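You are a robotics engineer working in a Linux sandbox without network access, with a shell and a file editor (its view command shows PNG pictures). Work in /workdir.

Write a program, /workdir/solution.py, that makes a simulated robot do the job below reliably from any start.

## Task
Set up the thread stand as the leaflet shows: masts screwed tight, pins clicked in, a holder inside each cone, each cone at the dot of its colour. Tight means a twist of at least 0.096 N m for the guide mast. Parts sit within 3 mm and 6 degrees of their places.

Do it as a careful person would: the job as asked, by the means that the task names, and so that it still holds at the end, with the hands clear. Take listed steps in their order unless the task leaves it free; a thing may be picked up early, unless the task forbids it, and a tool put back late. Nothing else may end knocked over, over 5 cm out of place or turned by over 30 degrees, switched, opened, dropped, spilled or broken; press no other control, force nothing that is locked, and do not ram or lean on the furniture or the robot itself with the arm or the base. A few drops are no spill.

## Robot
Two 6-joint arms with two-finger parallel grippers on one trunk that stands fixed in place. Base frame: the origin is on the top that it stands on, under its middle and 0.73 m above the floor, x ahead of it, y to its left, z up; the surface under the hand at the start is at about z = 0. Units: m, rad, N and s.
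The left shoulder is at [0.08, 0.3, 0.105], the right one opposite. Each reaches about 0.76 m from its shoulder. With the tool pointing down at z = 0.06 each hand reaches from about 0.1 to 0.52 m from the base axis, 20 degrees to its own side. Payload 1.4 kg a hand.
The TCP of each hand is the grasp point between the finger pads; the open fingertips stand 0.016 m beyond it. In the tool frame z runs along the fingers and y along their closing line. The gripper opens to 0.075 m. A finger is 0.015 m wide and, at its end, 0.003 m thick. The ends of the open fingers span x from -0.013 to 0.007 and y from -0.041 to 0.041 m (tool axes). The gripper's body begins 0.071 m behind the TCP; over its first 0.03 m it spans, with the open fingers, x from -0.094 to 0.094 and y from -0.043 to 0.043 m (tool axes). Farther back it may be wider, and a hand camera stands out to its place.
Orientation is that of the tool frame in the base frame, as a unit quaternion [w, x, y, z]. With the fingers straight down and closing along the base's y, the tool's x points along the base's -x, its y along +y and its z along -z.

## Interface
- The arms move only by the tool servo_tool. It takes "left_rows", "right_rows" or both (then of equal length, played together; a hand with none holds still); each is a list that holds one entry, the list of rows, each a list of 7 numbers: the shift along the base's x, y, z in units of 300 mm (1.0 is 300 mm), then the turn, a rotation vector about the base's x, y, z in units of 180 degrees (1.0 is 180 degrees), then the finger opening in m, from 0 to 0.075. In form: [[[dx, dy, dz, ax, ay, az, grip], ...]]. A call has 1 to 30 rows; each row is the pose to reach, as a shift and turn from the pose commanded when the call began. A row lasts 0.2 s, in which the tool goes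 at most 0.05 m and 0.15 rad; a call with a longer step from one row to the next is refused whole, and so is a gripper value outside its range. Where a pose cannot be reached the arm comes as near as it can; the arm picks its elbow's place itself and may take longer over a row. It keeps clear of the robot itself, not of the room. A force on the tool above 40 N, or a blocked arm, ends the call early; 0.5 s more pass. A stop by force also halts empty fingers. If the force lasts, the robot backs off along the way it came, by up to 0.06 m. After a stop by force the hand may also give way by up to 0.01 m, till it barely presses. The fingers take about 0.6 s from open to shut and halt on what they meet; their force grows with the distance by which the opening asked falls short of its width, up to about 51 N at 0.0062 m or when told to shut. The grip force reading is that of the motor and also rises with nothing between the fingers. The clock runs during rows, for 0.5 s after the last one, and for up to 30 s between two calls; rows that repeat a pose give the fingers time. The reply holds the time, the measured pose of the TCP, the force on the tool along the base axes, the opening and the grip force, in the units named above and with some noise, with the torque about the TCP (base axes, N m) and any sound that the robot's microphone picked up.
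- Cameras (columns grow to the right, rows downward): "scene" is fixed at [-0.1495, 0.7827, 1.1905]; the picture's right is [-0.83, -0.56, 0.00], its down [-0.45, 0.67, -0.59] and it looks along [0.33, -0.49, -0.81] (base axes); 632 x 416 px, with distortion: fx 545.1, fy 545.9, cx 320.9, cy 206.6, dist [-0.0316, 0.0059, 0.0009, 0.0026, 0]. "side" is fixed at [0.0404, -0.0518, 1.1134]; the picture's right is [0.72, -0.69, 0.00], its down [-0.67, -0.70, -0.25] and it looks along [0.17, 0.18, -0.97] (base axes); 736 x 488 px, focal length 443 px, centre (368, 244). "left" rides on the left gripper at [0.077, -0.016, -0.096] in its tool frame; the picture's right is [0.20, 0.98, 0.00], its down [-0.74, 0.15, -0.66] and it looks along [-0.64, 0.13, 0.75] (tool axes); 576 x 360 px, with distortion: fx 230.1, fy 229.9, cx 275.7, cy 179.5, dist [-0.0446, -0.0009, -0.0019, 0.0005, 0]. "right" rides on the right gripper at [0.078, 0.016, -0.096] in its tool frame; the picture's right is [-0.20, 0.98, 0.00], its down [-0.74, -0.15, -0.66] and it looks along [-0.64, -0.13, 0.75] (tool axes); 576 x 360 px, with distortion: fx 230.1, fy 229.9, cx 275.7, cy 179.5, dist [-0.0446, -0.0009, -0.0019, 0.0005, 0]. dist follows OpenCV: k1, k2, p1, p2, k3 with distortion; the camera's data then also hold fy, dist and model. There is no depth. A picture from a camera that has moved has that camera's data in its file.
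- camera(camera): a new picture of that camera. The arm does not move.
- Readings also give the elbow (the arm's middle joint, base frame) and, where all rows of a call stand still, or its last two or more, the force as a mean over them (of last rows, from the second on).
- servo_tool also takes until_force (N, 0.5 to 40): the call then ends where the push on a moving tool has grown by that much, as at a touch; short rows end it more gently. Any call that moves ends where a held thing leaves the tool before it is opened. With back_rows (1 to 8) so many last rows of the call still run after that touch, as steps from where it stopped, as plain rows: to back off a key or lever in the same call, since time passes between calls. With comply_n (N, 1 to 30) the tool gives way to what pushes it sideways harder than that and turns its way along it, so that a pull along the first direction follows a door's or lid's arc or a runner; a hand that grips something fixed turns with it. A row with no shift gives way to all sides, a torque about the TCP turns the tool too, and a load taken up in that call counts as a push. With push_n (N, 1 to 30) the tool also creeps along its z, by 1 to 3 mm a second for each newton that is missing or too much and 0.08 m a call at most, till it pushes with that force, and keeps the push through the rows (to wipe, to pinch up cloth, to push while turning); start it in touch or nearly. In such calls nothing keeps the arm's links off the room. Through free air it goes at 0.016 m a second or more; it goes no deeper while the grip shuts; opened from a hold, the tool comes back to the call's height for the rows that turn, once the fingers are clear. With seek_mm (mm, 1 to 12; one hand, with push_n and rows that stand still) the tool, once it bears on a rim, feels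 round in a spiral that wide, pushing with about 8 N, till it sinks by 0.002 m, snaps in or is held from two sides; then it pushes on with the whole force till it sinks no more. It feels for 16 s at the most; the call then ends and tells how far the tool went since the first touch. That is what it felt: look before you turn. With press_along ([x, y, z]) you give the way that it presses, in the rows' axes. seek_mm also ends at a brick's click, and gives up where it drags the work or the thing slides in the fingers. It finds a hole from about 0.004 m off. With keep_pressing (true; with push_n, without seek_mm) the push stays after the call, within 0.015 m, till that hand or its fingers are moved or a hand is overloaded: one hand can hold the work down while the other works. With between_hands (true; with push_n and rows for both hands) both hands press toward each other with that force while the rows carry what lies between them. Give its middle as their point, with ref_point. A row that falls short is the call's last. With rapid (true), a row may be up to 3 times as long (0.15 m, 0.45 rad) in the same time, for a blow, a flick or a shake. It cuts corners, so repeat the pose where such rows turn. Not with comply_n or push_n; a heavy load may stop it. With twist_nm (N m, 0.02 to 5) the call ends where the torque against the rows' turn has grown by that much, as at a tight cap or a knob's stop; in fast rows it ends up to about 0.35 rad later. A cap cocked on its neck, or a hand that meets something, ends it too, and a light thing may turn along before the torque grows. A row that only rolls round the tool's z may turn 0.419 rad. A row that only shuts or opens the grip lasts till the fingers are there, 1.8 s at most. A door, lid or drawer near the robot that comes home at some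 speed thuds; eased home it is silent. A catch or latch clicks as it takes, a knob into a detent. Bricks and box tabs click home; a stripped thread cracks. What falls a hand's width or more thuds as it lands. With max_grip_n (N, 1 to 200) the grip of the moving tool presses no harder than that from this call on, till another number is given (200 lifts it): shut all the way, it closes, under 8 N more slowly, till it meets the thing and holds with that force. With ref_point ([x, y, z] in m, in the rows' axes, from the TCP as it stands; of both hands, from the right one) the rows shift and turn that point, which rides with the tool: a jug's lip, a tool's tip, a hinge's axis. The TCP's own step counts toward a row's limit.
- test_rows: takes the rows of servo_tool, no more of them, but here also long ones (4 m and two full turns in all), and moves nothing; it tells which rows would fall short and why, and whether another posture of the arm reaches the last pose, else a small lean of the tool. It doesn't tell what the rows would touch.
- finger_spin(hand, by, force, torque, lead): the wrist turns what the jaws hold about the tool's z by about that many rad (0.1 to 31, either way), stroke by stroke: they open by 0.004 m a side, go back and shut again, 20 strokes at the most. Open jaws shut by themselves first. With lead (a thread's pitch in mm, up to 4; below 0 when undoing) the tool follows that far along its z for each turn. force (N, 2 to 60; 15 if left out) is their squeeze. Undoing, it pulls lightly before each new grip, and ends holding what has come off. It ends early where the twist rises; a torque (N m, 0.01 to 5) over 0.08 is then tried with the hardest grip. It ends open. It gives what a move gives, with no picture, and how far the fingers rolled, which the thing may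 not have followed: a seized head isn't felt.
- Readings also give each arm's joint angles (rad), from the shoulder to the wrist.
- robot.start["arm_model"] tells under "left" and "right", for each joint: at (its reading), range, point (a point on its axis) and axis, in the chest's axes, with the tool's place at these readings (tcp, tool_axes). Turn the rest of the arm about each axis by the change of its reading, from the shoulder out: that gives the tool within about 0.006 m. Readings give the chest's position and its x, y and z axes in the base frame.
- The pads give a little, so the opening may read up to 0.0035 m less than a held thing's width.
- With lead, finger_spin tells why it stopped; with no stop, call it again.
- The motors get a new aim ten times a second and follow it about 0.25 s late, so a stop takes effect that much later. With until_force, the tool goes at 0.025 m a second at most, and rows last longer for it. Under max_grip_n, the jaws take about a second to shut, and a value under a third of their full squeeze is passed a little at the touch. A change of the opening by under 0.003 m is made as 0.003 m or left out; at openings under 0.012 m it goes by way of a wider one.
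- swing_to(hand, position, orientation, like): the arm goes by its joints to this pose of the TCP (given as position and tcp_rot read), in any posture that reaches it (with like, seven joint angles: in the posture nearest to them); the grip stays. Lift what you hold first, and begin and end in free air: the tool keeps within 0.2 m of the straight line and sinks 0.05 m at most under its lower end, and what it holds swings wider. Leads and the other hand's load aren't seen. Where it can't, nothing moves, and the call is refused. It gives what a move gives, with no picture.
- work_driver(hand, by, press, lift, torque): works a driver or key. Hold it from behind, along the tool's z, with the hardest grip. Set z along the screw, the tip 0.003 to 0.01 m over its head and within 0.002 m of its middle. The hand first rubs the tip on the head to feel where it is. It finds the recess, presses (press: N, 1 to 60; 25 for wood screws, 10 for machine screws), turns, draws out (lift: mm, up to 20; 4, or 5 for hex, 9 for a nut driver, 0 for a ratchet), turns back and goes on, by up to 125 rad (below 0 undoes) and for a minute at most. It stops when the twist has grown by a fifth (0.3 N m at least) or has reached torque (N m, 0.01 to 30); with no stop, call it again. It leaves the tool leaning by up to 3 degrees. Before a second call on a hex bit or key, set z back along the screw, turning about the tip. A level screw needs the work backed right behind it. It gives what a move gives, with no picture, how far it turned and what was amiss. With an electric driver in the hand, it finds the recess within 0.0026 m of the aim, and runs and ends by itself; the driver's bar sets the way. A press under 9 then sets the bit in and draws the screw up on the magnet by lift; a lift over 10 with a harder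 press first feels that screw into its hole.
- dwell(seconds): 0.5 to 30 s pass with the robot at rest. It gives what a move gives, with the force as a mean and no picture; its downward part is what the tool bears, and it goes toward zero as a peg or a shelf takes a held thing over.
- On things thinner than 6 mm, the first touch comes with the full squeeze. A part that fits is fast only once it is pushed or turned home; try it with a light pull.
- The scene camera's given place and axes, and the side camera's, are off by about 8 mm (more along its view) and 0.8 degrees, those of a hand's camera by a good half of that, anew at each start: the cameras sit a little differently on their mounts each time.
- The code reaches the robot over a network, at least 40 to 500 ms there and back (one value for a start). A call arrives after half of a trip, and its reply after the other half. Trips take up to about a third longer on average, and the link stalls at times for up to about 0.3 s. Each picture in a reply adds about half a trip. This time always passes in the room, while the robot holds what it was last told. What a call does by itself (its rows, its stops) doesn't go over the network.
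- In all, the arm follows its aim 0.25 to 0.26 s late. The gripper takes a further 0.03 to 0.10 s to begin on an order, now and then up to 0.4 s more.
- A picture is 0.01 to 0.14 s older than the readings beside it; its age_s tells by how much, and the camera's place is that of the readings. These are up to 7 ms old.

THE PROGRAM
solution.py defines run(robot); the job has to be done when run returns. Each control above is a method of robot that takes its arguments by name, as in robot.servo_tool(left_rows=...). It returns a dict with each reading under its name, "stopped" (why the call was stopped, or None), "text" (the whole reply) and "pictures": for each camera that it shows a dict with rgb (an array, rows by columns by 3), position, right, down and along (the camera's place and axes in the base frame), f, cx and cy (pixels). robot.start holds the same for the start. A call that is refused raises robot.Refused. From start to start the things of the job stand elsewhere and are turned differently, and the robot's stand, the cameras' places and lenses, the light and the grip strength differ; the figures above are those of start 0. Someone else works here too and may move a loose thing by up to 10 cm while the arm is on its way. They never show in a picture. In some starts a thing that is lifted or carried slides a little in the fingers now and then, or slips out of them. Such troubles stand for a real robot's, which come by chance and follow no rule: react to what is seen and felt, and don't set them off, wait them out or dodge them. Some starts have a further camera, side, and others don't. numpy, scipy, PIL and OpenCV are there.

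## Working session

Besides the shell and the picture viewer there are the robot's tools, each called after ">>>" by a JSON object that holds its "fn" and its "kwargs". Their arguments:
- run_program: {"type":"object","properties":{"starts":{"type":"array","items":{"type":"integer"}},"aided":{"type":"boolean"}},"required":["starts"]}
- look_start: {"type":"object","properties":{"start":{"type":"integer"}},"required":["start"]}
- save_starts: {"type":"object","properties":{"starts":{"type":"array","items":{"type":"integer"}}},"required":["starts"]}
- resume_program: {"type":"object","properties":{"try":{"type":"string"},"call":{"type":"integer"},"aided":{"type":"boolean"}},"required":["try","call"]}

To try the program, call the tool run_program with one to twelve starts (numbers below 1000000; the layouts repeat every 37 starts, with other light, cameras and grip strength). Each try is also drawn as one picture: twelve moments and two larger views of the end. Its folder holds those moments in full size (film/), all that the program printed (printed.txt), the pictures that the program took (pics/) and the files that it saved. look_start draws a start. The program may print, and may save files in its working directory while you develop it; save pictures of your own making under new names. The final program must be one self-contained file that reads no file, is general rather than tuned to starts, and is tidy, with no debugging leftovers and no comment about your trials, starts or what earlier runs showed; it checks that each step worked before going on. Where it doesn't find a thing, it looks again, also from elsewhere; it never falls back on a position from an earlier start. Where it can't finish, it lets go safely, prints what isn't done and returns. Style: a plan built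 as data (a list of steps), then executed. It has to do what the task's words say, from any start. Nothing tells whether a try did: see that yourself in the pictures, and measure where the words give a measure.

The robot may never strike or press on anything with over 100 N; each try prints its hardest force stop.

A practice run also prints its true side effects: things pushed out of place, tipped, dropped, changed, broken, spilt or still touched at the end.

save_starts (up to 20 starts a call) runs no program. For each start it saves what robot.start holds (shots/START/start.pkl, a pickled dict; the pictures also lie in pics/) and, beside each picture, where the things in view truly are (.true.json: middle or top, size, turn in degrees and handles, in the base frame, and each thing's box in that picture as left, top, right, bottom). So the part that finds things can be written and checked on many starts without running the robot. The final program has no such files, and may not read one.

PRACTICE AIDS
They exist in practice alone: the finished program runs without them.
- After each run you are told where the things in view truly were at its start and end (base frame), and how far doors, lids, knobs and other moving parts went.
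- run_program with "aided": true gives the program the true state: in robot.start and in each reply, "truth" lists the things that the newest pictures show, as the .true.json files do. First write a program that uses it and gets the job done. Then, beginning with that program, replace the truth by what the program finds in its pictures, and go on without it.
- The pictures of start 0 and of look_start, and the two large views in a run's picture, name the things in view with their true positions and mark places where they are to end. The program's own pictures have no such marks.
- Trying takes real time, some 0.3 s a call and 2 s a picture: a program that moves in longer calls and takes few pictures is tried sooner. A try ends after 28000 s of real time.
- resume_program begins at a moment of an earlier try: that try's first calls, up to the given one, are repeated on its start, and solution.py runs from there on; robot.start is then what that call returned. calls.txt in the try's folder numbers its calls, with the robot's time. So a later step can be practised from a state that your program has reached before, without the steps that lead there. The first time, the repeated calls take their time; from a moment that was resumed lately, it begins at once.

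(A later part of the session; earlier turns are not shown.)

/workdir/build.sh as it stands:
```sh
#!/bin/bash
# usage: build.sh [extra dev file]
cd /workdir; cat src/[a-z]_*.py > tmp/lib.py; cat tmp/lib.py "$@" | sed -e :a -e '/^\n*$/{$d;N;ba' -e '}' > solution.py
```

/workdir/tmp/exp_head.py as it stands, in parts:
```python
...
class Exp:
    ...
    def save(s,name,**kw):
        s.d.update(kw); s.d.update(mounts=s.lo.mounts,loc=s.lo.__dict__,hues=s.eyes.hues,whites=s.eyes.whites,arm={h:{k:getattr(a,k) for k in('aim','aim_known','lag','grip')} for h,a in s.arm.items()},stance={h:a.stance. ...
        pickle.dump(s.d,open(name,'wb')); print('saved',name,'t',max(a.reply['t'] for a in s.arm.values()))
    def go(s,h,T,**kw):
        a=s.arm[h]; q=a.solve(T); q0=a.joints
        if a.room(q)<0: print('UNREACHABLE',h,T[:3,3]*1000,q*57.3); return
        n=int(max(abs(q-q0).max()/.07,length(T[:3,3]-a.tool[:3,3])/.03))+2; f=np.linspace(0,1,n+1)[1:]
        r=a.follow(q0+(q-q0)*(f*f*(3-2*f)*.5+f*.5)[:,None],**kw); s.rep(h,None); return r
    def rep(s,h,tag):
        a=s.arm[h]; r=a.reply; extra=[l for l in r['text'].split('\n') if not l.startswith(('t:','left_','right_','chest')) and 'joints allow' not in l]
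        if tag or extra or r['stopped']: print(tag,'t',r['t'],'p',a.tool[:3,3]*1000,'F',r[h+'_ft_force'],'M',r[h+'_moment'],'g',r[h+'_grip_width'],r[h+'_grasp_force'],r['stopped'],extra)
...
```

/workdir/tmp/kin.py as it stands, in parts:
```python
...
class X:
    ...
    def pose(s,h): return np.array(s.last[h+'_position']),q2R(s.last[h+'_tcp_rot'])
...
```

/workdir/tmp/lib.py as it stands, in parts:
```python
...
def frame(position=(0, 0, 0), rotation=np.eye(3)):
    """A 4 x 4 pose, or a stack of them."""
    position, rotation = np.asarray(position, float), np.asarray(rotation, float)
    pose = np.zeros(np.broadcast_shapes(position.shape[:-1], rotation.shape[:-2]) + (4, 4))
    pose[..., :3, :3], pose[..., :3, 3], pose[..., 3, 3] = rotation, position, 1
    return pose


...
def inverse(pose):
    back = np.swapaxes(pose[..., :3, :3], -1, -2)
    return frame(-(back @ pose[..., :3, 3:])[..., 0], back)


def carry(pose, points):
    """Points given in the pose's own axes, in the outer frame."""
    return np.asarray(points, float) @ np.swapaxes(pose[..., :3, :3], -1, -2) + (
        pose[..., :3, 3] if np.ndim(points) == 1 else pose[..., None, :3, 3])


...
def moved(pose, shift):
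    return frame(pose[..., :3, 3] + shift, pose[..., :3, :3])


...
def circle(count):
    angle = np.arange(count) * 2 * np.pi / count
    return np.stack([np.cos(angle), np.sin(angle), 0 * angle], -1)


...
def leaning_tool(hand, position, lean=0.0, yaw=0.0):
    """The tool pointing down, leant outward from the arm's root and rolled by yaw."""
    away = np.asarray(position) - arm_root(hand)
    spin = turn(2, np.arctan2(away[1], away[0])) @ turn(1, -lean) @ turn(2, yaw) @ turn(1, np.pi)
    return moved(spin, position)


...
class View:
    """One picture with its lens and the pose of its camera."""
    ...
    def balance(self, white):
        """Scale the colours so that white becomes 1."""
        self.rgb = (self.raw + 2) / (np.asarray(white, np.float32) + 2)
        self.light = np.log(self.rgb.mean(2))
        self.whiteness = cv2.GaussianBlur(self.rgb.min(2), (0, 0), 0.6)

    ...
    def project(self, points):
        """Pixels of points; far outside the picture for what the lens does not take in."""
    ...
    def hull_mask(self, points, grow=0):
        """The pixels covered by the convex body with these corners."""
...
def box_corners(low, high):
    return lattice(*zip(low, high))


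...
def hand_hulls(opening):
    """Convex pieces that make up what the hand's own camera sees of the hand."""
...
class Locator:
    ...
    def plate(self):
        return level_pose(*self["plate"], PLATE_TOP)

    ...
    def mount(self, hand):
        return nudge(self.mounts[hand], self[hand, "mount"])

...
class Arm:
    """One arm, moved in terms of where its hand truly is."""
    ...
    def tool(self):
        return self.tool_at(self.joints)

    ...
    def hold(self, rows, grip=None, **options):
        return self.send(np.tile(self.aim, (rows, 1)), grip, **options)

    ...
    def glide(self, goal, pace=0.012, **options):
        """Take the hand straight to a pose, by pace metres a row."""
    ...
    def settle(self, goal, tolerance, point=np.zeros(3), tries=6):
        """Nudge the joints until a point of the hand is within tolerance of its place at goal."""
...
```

View /workdir/tmp/m.png

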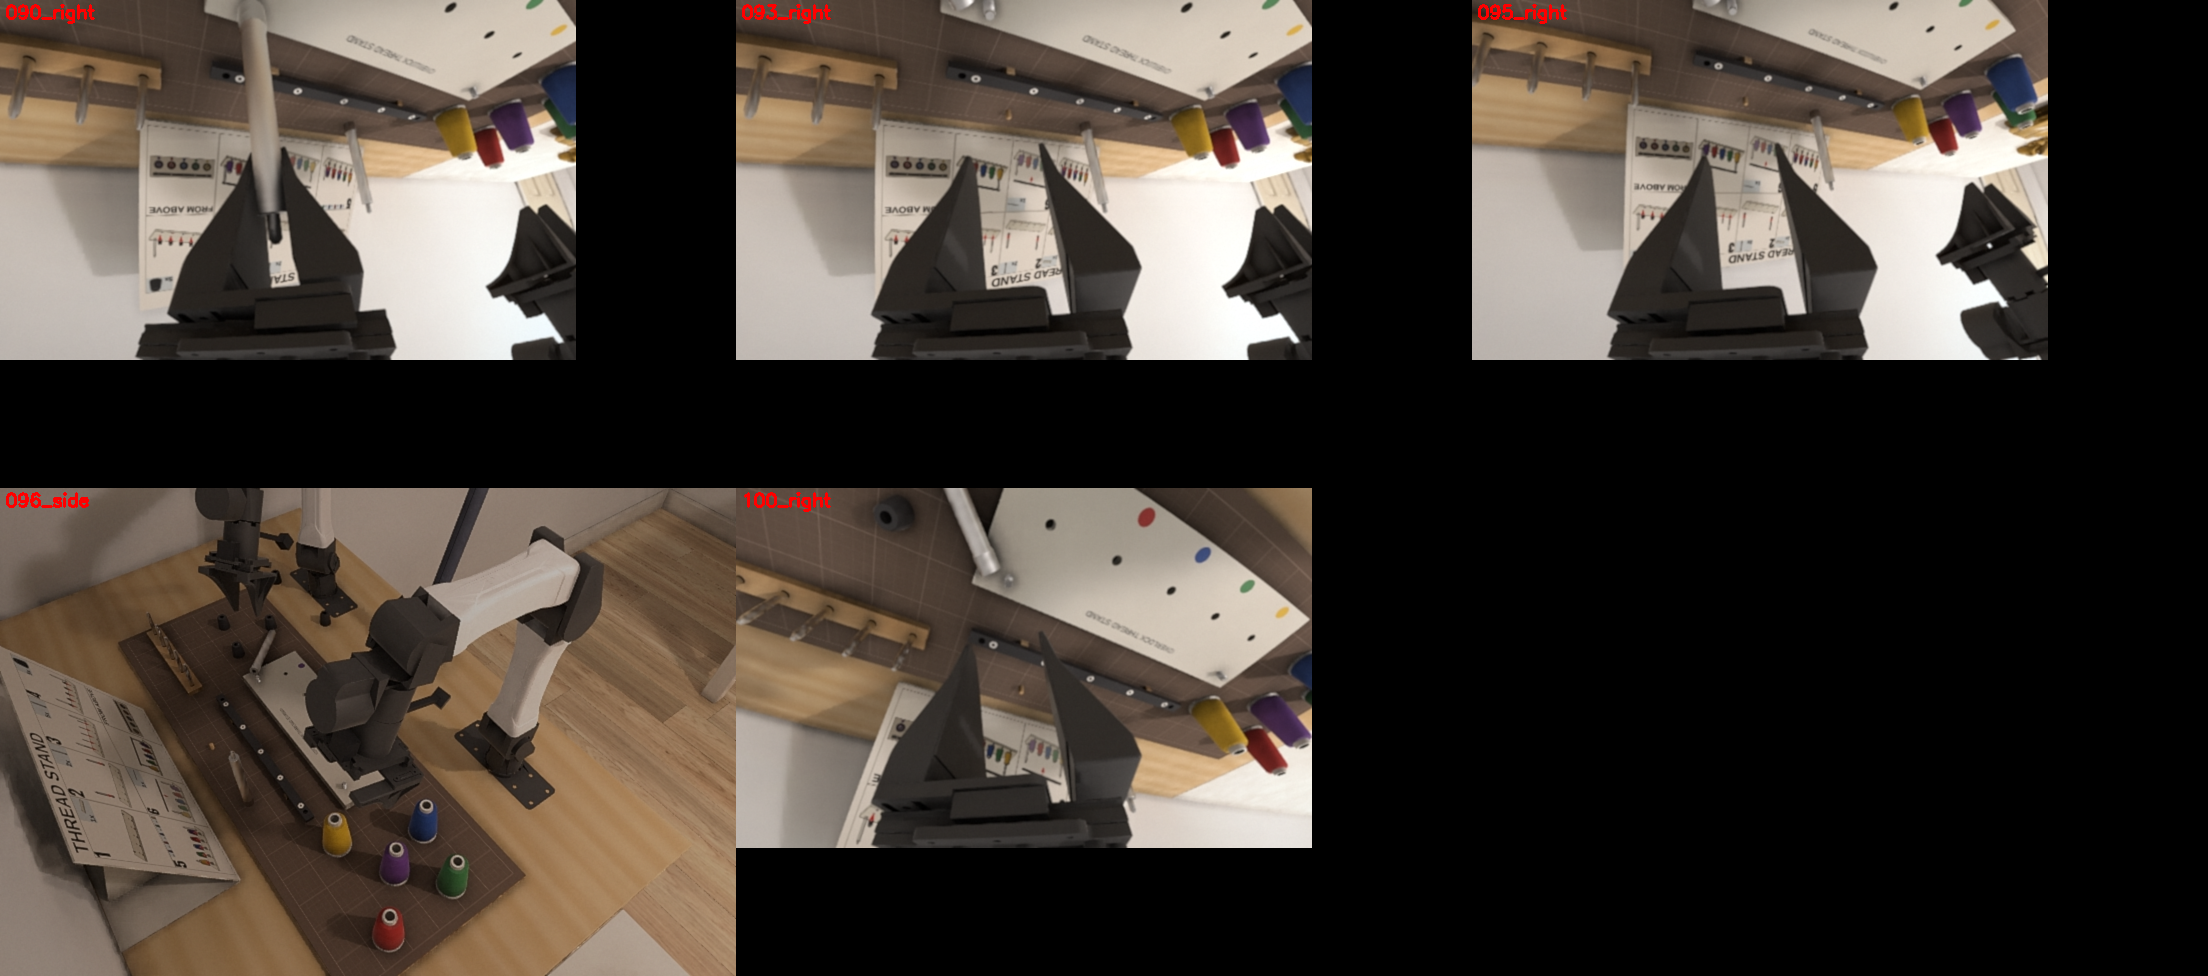

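```bash
cd /workdir; cat >> tmp/exp_head.py <<'E'
VIEWS=[]
_look=Arm.look
def look(s,*a,**k):
    v=_look(s,*a,**k); lo=s.locator
    pickle.dump(dict(raw=v.raw.astype(np.uint8),focal=v.focal,centre=v.centre,dist=v.dist,pose=v.pose,tool=v.pose@inverse(lo.mount(s.hand)),hand=s.hand,plate=lo.plate,mat=lo.mat,white=s.eyes.whites.get(s.hand),opening=s.stance.opening,t=s.reply['t']),open(f'v{len(VIEWS):03d}.pkl','wb')); VIEWS.append(1); return v
Arm.look=look
E
cat > tmp/dv.py <<'E'
import sys,pickle,glob,time; sys.path.insert(0,'/workdir/tmp')
from lib import *
np.set_printoptions(precision=1,suppress=True,linewidth=200)
def load(f):
    d=pickle.load(open(f,'rb')); R=d['pose'][:3,:3]
    v=View(dict(rgb=d['raw'],f=d['focal'][0],fy=d['focal'][1],cx=d['centre'][0],cy=d['centre'][1],dist=d['dist'],position=d['pose'][:3,3],right=R[:,0],down=R[:,1],along=R[:,2]))
    if d['white'] is not None: v.balance(d['white'])
    for k in d:
        if k not in('raw','focal','centre','dist','pose'): setattr(v,k,d[k])
    for hull in hand_hulls(v.opening): v.free[v.hull_mask(carry(v.tool,hull),4)]=0
    return v
def views(run): return [load(f) for f in sorted(glob.glob(f'/workdir/runs/{run}*/v*.pkl'))]
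def crop(v,centre,w,h,sc,pts=(),gamma=.8,cols=((0,255,0),(0,0,255),(255,128,0),(0,255,255))):
    c=v.project(np.array(centre)) if len(centre)==3 else np.array(centre,float); o=c-[w/2,h/2]
    M=np.array([[sc,0,-o[0]*sc],[0,sc,-o[1]*sc]],float); im=cv2.warpAffine(np.ascontiguousarray((255*(v.raw[...,::-1]/255)**gamma).astype(np.uint8)),M,(int(w*sc),int(h*sc)),flags=cv2.INTER_CUBIC)
    for P,col in zip(pts,itertools.cycle(cols)):
        if len(P):
            for u in (v.project(np.array(P))-o)*sc: cv2.circle(im,(int(round(u[0]*8)),int(round(u[1]*8))),8,col,-1,cv2.LINE_AA,3)
    return im
def sheet(ims,cols,out='/workdir/tmp/m.png'):
    h=max(i.shape[0] for i in ims); w=max(i.shape[1] for i in ims); ims=[cv2.copyMakeBorder(i,0,h-i.shape[0]+2,0,w-i.shape[1]+2,0) for i in ims]
    while len(ims)%cols: ims.append(ims[0]*0)
    cv2.imwrite(out,np.vstack([np.hstack(ims[i:i+cols]) for i in range(0,len(ims),cols)]))
def rings(T,rz,n=24): return carry(T,np.concatenate([circle(n)*r+Z*z for r,z in rz]))
E
cat > tmp/e3.py <<'E'
def run(robot):
    x=Exp(robot,'/workdir/tmp/s_mast.pkl'); h='right'; a=x.arm[h]; inh=x.d['inh']; T=x.d['T']; st=x.P(.045,-.15,.041); f=inh[:3,3]
    held=[carry(inh,box_corners([-.01,-.01,0],[.01,.01,.15]))]
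    foot=lambda: (carry(a.tool,f)-st)*1000
    b=x.arm['left']; x.go('left',leaning_tool('left',np.array([.27,.06,.16]),.25,0)); x.go('left',leaning_tool('left',np.array([.27,-.0,.1]),.3,0)); b.look(); a.look(held)
    G=moved(T,-Z*.004); a.glide(G,.002); a.settle(G,.001,f); x.rep(h,f'{foot()}'); b.look(); a.look(held)
    n=0
    r=a.hold(3,push_n=6,seek_mm=4,press_along=[0,0,-1]); x.rep(h,f'seek {foot()}'); b.look(); a.look(held)
    x.save('/workdir/tmp/s_seek.pkl')
E
./build.sh tmp/exp_head.py tmp/e3.py
```

```text
(no output)
```

>>> {"fn": "resume_program", "kwargs": {"try": "008_start12", "call": 57}}

```text
start 12: the program ran to its end; ended at 108 s after 12 calls; force stops 0; side effects: cs mast1 is still touched; picture: runs/011_start12/film.png
truly, at the start (base frame, m): thread stand base middle [0.29, 0.04, 0.025], turned -90.0 degrees; cone holder middle [0.117, -0.201, 0.014], turned -143.0 degrees; thread cone middle [0.396, 0.262, 0.052], turned -15.0 degrees; cone holder middle [0.226, -0.25, 0.023], turned -1.0 degrees; thread cone middle [0.291, 0.422, 0.052], turned 86.0 degrees; cone holder middle [0.133, -0.389, 0.014], turned 141.0 degrees; thread cone middle [0.269, 0.325, 0.052], turned -27.0 degrees; cone holder middle [0.322, -0.217, 0.023], turned -171.0 degrees; thread cone middle [0.417, 0.428, 0.052], turned -114.0 degrees; cone holder middle [0.308, -0.31, 0.023], turned -3.0 degrees; thread cone middle [0.35, 0.355, 0.052], turned -90.0 degrees; thread guide bar middle [0.41, 0.04, 0.021], turned -90.0 degrees; spool pin middle [0.44, -0.185, 0.043], turned -90.0 degrees; spool pin middle [0.44, -0.23, 0.043], turned -90.0 degrees; spool pin middle [0.44, -0.275, 0.043], turned -90.0 degrees; spool pin middle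 [0.44, -0.32, 0.043], turned -90.0 degrees
truly, at the end (base frame, m): thread stand base middle [0.29, 0.04, 0.025], turned -90.0 degrees; cone holder middle [0.117, -0.201, 0.014], turned -143.0 degrees; thread cone middle [0.396, 0.262, 0.052], turned -15.0 degrees; cone holder middle [0.226, -0.25, 0.023], turned -1.0 degrees; thread cone middle [0.291, 0.422, 0.052], turned 86.0 degrees; cone holder middle [0.133, -0.389, 0.014], turned 141.0 degrees; thread cone middle [0.269, 0.325, 0.052], turned -27.0 degrees; cone holder middle [0.322, -0.217, 0.023], turned -171.0 degrees; thread cone middle [0.417, 0.428, 0.052], turned -114.0 degrees; cone holder middle [0.308, -0.31, 0.023], turned -3.0 degrees; thread cone middle [0.35, 0.355, 0.052], turned -90.0 degrees; thread guide bar middle [0.41, 0.04, 0.021], turned -90.0 degrees; spool pin middle [0.44, -0.185, 0.043], turned -90.0 degrees; spool pin middle [0.44, -0.23, 0.043], turned -90.0 degrees; spool pin middle [0.44, -0.275, 0.043], turned -90.0 degrees; spool pin middle [0.44, -0.32, 0.043], turned -90.0 degrees
None t 85.0 p [272.9  22.  119.6] F [-0.2, 1.9, 2.6] M [0.06, 0.04, -0.04] g 0.0749 0.2 None ['left hand out of reach, approached as far as the arm can: row 4 (row 4: the arm would meet the other arm; short by 0.015 m and 0.017 rad)']
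[ 0.2 -1.4  2.5] t 88.7 p [ 325.3 -107.1  156.8] F [4.7, 1.5, 1.7] M [-0.04, 0.08, 0.08] g 0.0148 50.7 None []
seek [16.2  9.8 -1.2] t 107.5 p [ 324.5 -107.6  151.1] F [0.1, 0.2, 7.4] M [-0.04, 0.05, -0.08] g 0.0148 51.0 None ['the right tool went since the first touch: [0.0003, 0.0007, -0.0001]']
saved /workdir/tmp/s_seek.pkl t 107.5
```

```bash
cd /workdir; cat > tmp/o1.py <<'E'
from dv import *
V=views('011'); inh=pickle.load(open('/workdir/tmp/s_mast.pkl','rb'))['inh']; ims=[]
for l,r in zip(V[::2],V[1::2]):
    S=r.plate@frame([.045,-.15,0]); M=r.tool@inh; pts=[rings(S,[(.004,0),(.004,.014)]),rings(M,[(.0075,0),(.0075,.016),(.0075,.135)])]
    ims+=[crop(l,M[:3,3],60,60,7,pts),crop(r,M[:3,3],60,60,7,pts),crop(l,M[:3,3]+Z*.06,200,200,2.1,pts)]
sheet(ims,3)
E
python tmp/o1.py
```

```text
(no output)
```

View /workdir/tmp/m.png

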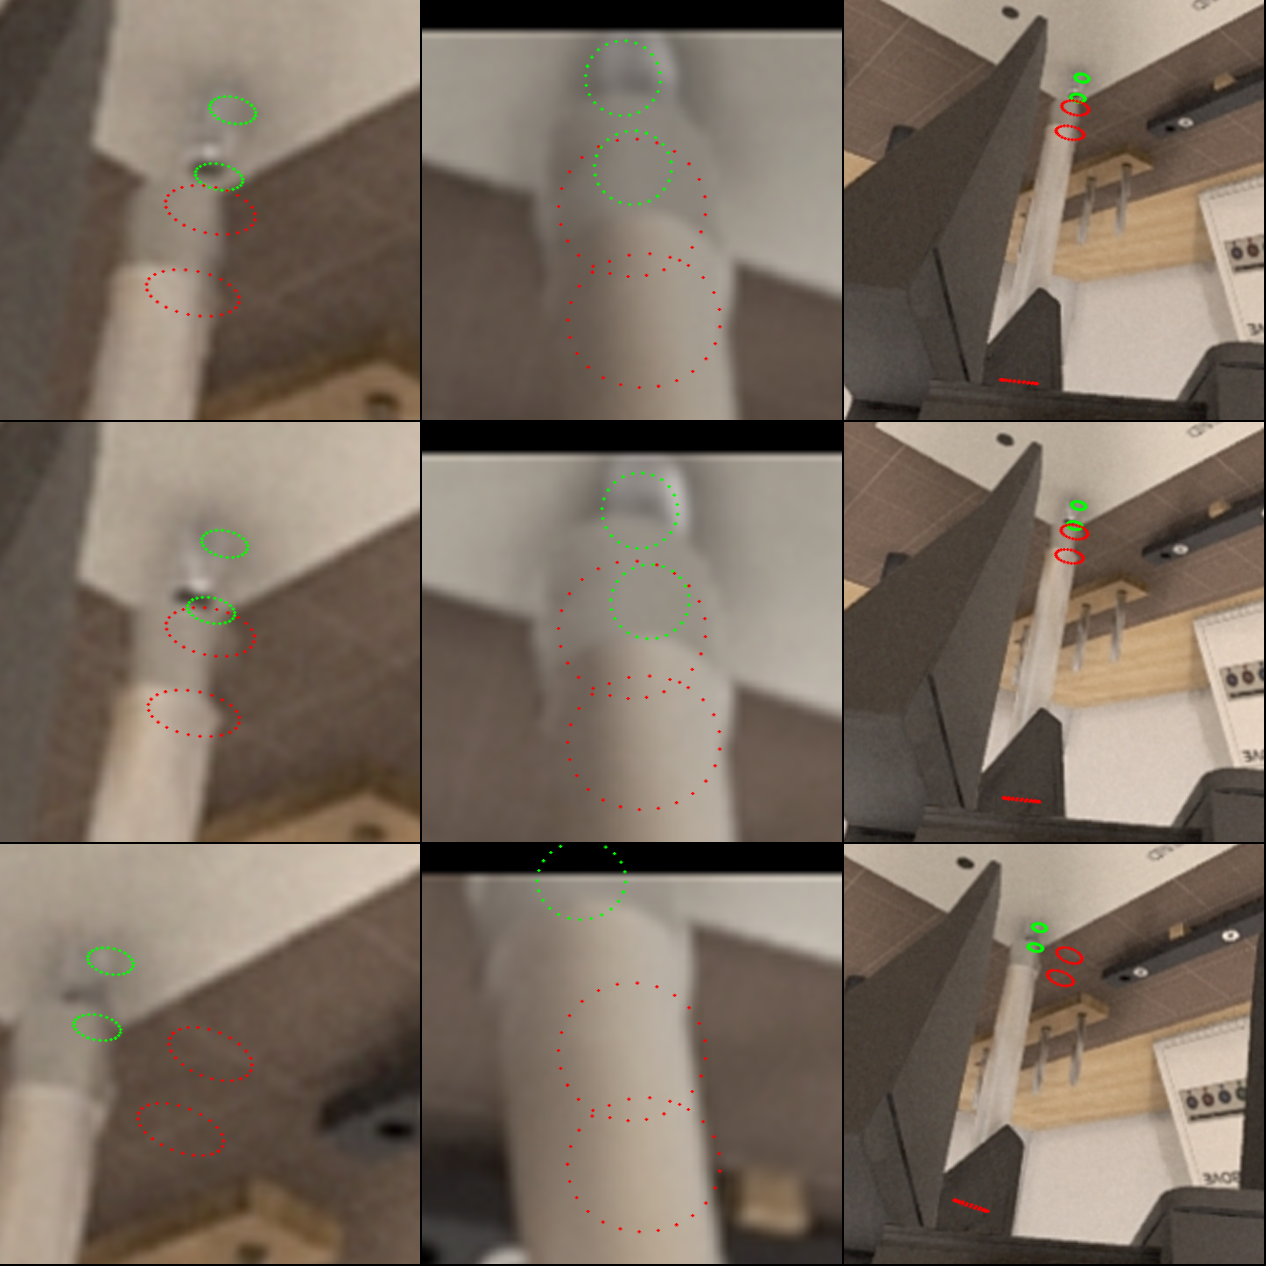

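```bash
cd /workdir && ls src tmp runs | head -100 && wc -l src/*
```

```text
runs:
003_start12
004_start12
004_start13
004_start49
005_start12
006_start12
006_start13
007_start12
008_start12
009_start12
010_start12
011_start12

src:
a_head.py
b_kin.py
c_view.py
d_model.py
g_arm.py

tmp:
a1.py
a2.py
a3.py
cal.pkl
cal0.py
cal1.py
cal2.py
cal3.py
cal4.py
cal5.pkl
dv.py
e1.py
e2.py
e3.py
exp_head.py
fr.py
g1.py
g2.py
g3.py
g4.py
k.pkl
kin.py
lib.py
m.png
m1.png
mont.py
o1.py
ortho.py
p5
s0_scene.png
s0_side.png
s_cal.pkl
s_mast.pkl
s_seek.pkl
s_spin.pkl
t1.py
t2.py
t3.py
t4.py
t5.py
t6.py
view.py
  111 src/a_head.py
   82 src/b_kin.py
  113 src/c_view.py
  437 src/d_model.py
  157 src/g_arm.py
  900 total
```

```bash
cd /workdir && cat src/a_head.py src/b_kin.py src/c_view.py
```

```text
"""Sets up the thread stand: masts, pins, holders, cones and guide bar.

The arms' own readings are a few degrees off, so every picture of a hand's camera is
matched against the base plate, the grid of the mat and the hand's fingertips, and a
filter learns from that where the hands truly are. The parts are found in the same
pictures. The job is a list of steps; each is checked before the next one begins.
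Units: m, rad, N.
"""
import itertools
from dataclasses import dataclass, field

import cv2
import numpy as np
from scipy.spatial.transform import Rotation

HANDS = {"left": 1, "right": -1}
X, Y, Z = np.eye(3)
MM = 0.001


class Trouble(Exception):
    """An attempt did not work out; the step may be tried again."""


# ---------------------------------------------------------------- geometry

def unit(v):
    return v / np.maximum(np.linalg.norm(v, axis=-1, keepdims=True), 1e-12)


def length(v):
    return np.linalg.norm(v, axis=-1)


def dot(a, b):
    return np.sum(a * b, axis=-1)


def frame(position=(0, 0, 0), rotation=np.eye(3)):
    """A 4 x 4 pose, or a stack of them."""
    position, rotation = np.asarray(position, float), np.asarray(rotation, float)
    pose = np.zeros(np.broadcast_shapes(position.shape[:-1], rotation.shape[:-2]) + (4, 4))
    pose[..., :3, :3], pose[..., :3, 3], pose[..., 3, 3] = rotation, position, 1
    return pose


def turn(axis, angle):
    """The pose turned by angle about the coordinate axis 0, 1 or 2."""
    pose = frame(np.zeros(np.shape(angle) + (3,)))
    i, j = (axis + 1) % 3, (axis + 2) % 3
    pose[..., i, i] = pose[..., j, j] = np.cos(angle)
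    pose[..., j, i] = np.sin(angle)
    pose[..., i, j] = -pose[..., j, i]
    return pose


def inverse(pose):
    back = np.swapaxes(pose[..., :3, :3], -1, -2)
    return frame(-(back @ pose[..., :3, 3:])[..., 0], back)


def carry(pose, points):
    """Points given in the pose's own axes, in the outer frame."""
    return np.asarray(points, float) @ np.swapaxes(pose[..., :3, :3], -1, -2) + (
        pose[..., :3, 3] if np.ndim(points) == 1 else pose[..., None, :3, 3])


def twist(start, end):
    """The shift and the rotation vector that lead from one pose to another."""
    spin = Rotation.from_matrix(end[..., :3, :3] @ np.swapaxes(start[..., :3, :3], -1, -2))
    return np.concatenate([end[..., :3, 3] - start[..., :3, 3], spin.as_rotvec()], -1)


def nudge(pose, step):
    """The pose shifted by step[:3] and turned about its own origin by step[3:]."""
    step = np.asarray(step, float)
    return frame(pose[..., :3, 3] + step[..., :3],
                 Rotation.from_rotvec(step[..., 3:]).as_matrix() @ pose[..., :3, :3])


def moved(pose, shift):
    return frame(pose[..., :3, 3] + shift, pose[..., :3, :3])


def axis_frame(foot, axis):
    """A pose at foot with its z along axis."""
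    axis = unit(np.asarray(axis, float))
    side = unit(np.cross(np.where(abs(axis[..., 2:]) > 0.7, Y, Z), axis))
    return frame(foot, np.stack([side, np.cross(axis, side), axis], -1))


def angle_between(a, b):
    return np.arctan2(length(np.cross(a, b)), dot(a, b))


def lattice(*axes):
    """All combinations of the given values, one to a row."""
    return np.stack(np.meshgrid(*axes, indexing="ij"), -1).reshape(-1, len(axes))


def span(reach, step):
    """Values from -reach to reach, zero among them."""
    count = int(round(reach / step))
    return np.arange(-count, count + 1) * step


def circle(count):
    angle = np.arange(count) * 2 * np.pi / count
    return np.stack([np.cos(angle), np.sin(angle), 0 * angle], -1)


# ---------------------------------------------------------------- kinematics
# Joints, the same for both arms: yaw, shoulder, elbow, wrist pitch, wrist tilt, roll.

UPPER_ARM, FOREARM, WRIST = 0.264, np.array([0.245, 0, 0.06]), 0.074
SHOULDER_OUT = 0.02
FLANGE = turn(1, np.pi) @ frame([0.044, 0, 0.1662])
LOWEST = np.array([-2.5, -1.53, 0.035, -1.536, -1.53, -2.059])
HIGHEST = np.array([2.5, 2.05, 3.05, 1.536, 1.53, 2.059])
JOINT_AXES = (2, 1, 1, 1, 0, 2)


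def arm_root(hand):
    return np.array([0.06, 0.3 * HANDS[hand], 0.105])


def links(hand, q):
    """The frames behind the six joints and the tool's frame, for a stack of postures."""
    q = np.asarray(q, float) - [0, 0, np.pi / 2, np.pi / 2, 0, 0]
    steps = (arm_root(hand), X * SHOULDER_OUT, Z * UPPER_ARM, FOREARM, -Z * WRIST, 0 * Z)
    pose, frames = np.eye(4), []
    for joint, (step, axis) in enumerate(zip(steps, JOINT_AXES)):
        link = turn(axis, q[..., joint])
        link[..., :3, 3] = step
        pose = pose @ link
        frames.append(pose)
    return np.stack(frames + [pose @ FLANGE], -3)


def forward(hand, q):
    return links(hand, q)[..., 6, :, :]


def posture(hand, tool):
    """The elbow-up joint angles for tool poses; NaN where they are too far away."""
    flange = tool @ inverse(FLANGE)
    wrist = flange[..., :3, 3] - arm_root(hand)
    yaw = np.arctan2(wrist[..., 1], wrist[..., 0])
    m = turn(2, -yaw) @ flange
    tilt = -np.arcsin(np.clip(m[..., 1, 2], -1, 1))
    pitch = np.arctan2(m[..., 0, 2], m[..., 2, 2])
    roll = np.arctan2(m[..., 1, 0], m[..., 1, 1])
    out = length(wrist[..., :2]) - SHOULDER_OUT + WRIST * np.sin(pitch)
    up = wrist[..., 2] + WRIST * np.cos(pitch)
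    fore = length(FOREARM)
    with np.errstate(invalid="ignore"):
        bend = np.arccos((out ** 2 + up ** 2 - UPPER_ARM ** 2 - fore ** 2) / (2 * UPPER_ARM * fore))
    shoulder = np.arctan2(out, up) - np.arctan2(fore * np.sin(bend), UPPER_ARM + fore * np.cos(bend))
    elbow = bend + np.arctan2(FOREARM[2], FOREARM[0])
    return np.stack([yaw, shoulder, elbow, pitch + np.pi - shoulder - elbow, tilt, roll], -1)


def joint_room(q):
    """How far postures are from the nearest joint limit, a stretched elbow counting as one."""
    room = np.minimum(q - LOWEST - [0, 0, 0.5, 0, 0, 0], HIGHEST - q).min(-1)
    return np.nan_to_num(room, nan=-1)


def joint_twists(frames, point):
    """Shift of point and turn per radian of each joint: 6 x 6, a joint to a column."""
    axes = np.stack([frames[..., j, :3, axis] for j, axis in enumerate(JOINT_AXES)], -2)
    shifts = np.cross(axes, point[..., None, :] - frames[..., :6, :3, 3])
    return np.swapaxes(np.concatenate([shifts, axes], -1), -1, -2)


def weight_torques(hand, q, load):
    """The torque of the arm's weight, and of load kg in the hand, about each joint."""
    frames = links(hand, q)
    at = frames[..., :3, 3]
    masses = ((1, (at[..., 1, :] + at[..., 2, :]) / 2, 1.2), (2, (at[..., 2, :] + at[..., 3, :]) / 2, 1.0),
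              (3, (at[..., 3, :] + at[..., 4, :]) / 2, 0.45), (4, at[..., 4, :], 0.4),
              (5, at[..., 4, :] + 0.07 * frames[..., 6, :3, 2], 0.7), (5, at[..., 6, :], load))
    return sum(-9.81 * mass * joint_twists(frames, middle)[..., 2, :] * (np.arange(6) <= link)
               for link, middle, mass in masses)


def leaning_tool(hand, position, lean=0.0, yaw=0.0):
    """The tool pointing down, leant outward from the arm's root and rolled by yaw."""
    away = np.asarray(position) - arm_root(hand)
    spin = turn(2, np.arctan2(away[1], away[0])) @ turn(1, -lean) @ turn(2, yaw) @ turn(1, np.pi)
    return moved(spin, position)


# ---------------------------------------------------------------- pictures

class View:
    """One picture with its lens and the pose of its camera."""

    def __init__(self, picture):
        self.raw = np.asarray(picture["rgb"])[..., :3].astype(np.float32)
        self.focal = np.array([picture["f"], picture.get("fy", picture["f"])])
        self.centre = np.array([picture["cx"], picture["cy"]])
        self.dist = np.array(picture.get("dist", np.zeros(5)), float)
        u, _, v = np.linalg.svd(np.array([picture["right"], picture["down"], picture["along"]]).T)
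        self.pose = frame(picture["position"], u @ v)
        self.free = np.zeros(self.raw.shape[:2], np.float32)
        self.free[3:-3, 3:-3] = 1
        self.balance(np.percentile(self.raw[::4, ::4].reshape(-1, 3), 95, axis=0))

    def balance(self, white):
        """Scale the colours so that white becomes 1."""
        self.rgb = (self.raw + 2) / (np.asarray(white, np.float32) + 2)
        self.light = np.log(self.rgb.mean(2))
        self.whiteness = cv2.GaussianBlur(self.rgb.min(2), (0, 0), 0.6)

    @property
    def eye(self):
        return self.pose[:3, 3]

    def project(self, points):
        """Pixels of points; far outside the picture for what the lens does not take in."""
        local = (points - self.eye) @ self.pose[:3, :3]
        depth = np.maximum(local[..., 2], 1e-3)
        x, y = np.clip(local[..., 0] / depth, -2, 2), np.clip(local[..., 1] / depth, -1.5, 1.5)
        k1, k2, p1, p2, k3 = self.dist
        r2 = x * x + y * y
        radial = 1 + np.minimum(r2, 3) * (k1 + np.minimum(r2, 3) * (k2 + np.minimum(r2, 3) * k3))
        bent = np.stack([x * radial + 2 * p1 * x * y + p2 * (r2 + 2 * x * x),
                         y * radial + 2 * p2 * x * y + p1 * (r2 + 2 * y * y)], -1)
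        return bent * self.focal + self.centre

    def rays(self, pixels):
        flat = ((np.asarray(pixels, float) - self.centre) / self.focal).reshape(-1, 1, 2)
        flat = cv2.undistortPoints(flat, np.eye(3), self.dist)[:, 0]
        return unit(np.c_[flat, np.ones(len(flat))] @ self.pose[:3, :3].T)

    def on_level(self, pixels, z):
        """Where the rays of pixels meet the level z."""
        rays = self.rays(pixels)
        return self.eye + rays * ((z - self.eye[2]) / np.minimum(rays[:, 2:], -0.02))

    def gradient(self, points, normals):
        """Pixels that each point moves along its normal in the picture, per metre in space."""
        return np.stack([dot(self.project(points + 1e-5 * step) - self.project(points - 1e-5 * step), normals)
                         for step in (X, Y, Z)], -1) / 2e-5

    def across(self, points, along, toward):
        """Pixels of points on lines, and the lines' normals in the picture on the side of toward."""
        pixels = self.project(points)
        tangents = unit(self.project(points + 1e-4 * along) - pixels)
        normals = tangents[..., ::-1] * [-1, 1]
        side = np.sign(dot(self.project(points + 1e-4 * toward) - pixels, normals))
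        return pixels, normals * side[..., None]

    def sees(self, pixels):
        return sample(self.free, pixels) > 0.99

    def hull_mask(self, points, grow=0):
        """The pixels covered by the convex body with these corners."""
        mask = np.zeros(self.light.shape, np.uint8)
        hull = cv2.convexHull(np.round(self.project(points)).astype(np.int32))
        cv2.fillConvexPoly(mask, hull, 1)
        if grow:
            cv2.polylines(mask, [hull], True, 1, 2 * grow + 1)
        return mask > 0


def sample(image, pixels):
    """The image at any array of pixels, interpolated; zero outside it."""
    pixels = np.asarray(pixels, np.float32)
    count, width = pixels.size // 2, 1024
    rows = np.zeros(((count // width + 1) * width, 2), np.float32)
    rows[:count] = pixels.reshape(-1, 2)
    values = cv2.remap(image, rows.reshape(-1, width, 2), None, cv2.INTER_LINEAR)
    return values.reshape((-1,) + image.shape[2:])[:count].reshape(pixels.shape[:-1] + image.shape[2:])


def profiles(image, pixels, normals, reach, smear=0.0):
    """The image along each normal in quarter pixels, averaged sideways by smear pixels."""
    steps = span(reach, 0.25)[:, None, None] * normals[:, None, None]
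    sideways = span(smear, 1.5)[:, None] * (normals[:, ::-1] * [-1, 1])[:, None, None]
    return sample(image, pixels[:, None, None] + steps + sideways).mean(2)


def peaks(response):
    """The offset in pixels and the height of the strongest peak in each profile."""
    offsets = (np.arange(response.shape[1]) - response.shape[1] // 2) * 0.25
    best, height = response.argmax(1), response.max(1)
    weight = np.clip(response - 0.5 * height[:, None], 0, None) * (abs(offsets - offsets[best, None]) < 2)
    inside = (best > 0) & (best < len(offsets) - 1)
    return weight @ offsets / (weight.sum(1) + 1e-9), height * inside


def find_edges(image, pixels, normals, reach):
    """The steps from bright to dark along the normals: offsets and heights."""
    values = profiles(image, pixels, normals, reach + 0.5)
    return peaks(values[:, :-4] - values[:, 4:])


def find_ridges(image, pixels, normals, reach):
    """The thin bright lines across the normals: offsets and heights."""
    values = profiles(image, pixels, normals, reach + 2, smear=3)
    before, middle, after = values[:, :-16], values[:, 8:-8], values[:, 16:]
    return peaks(middle - (before + after) / 2 - abs(before - after) / 4)
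```

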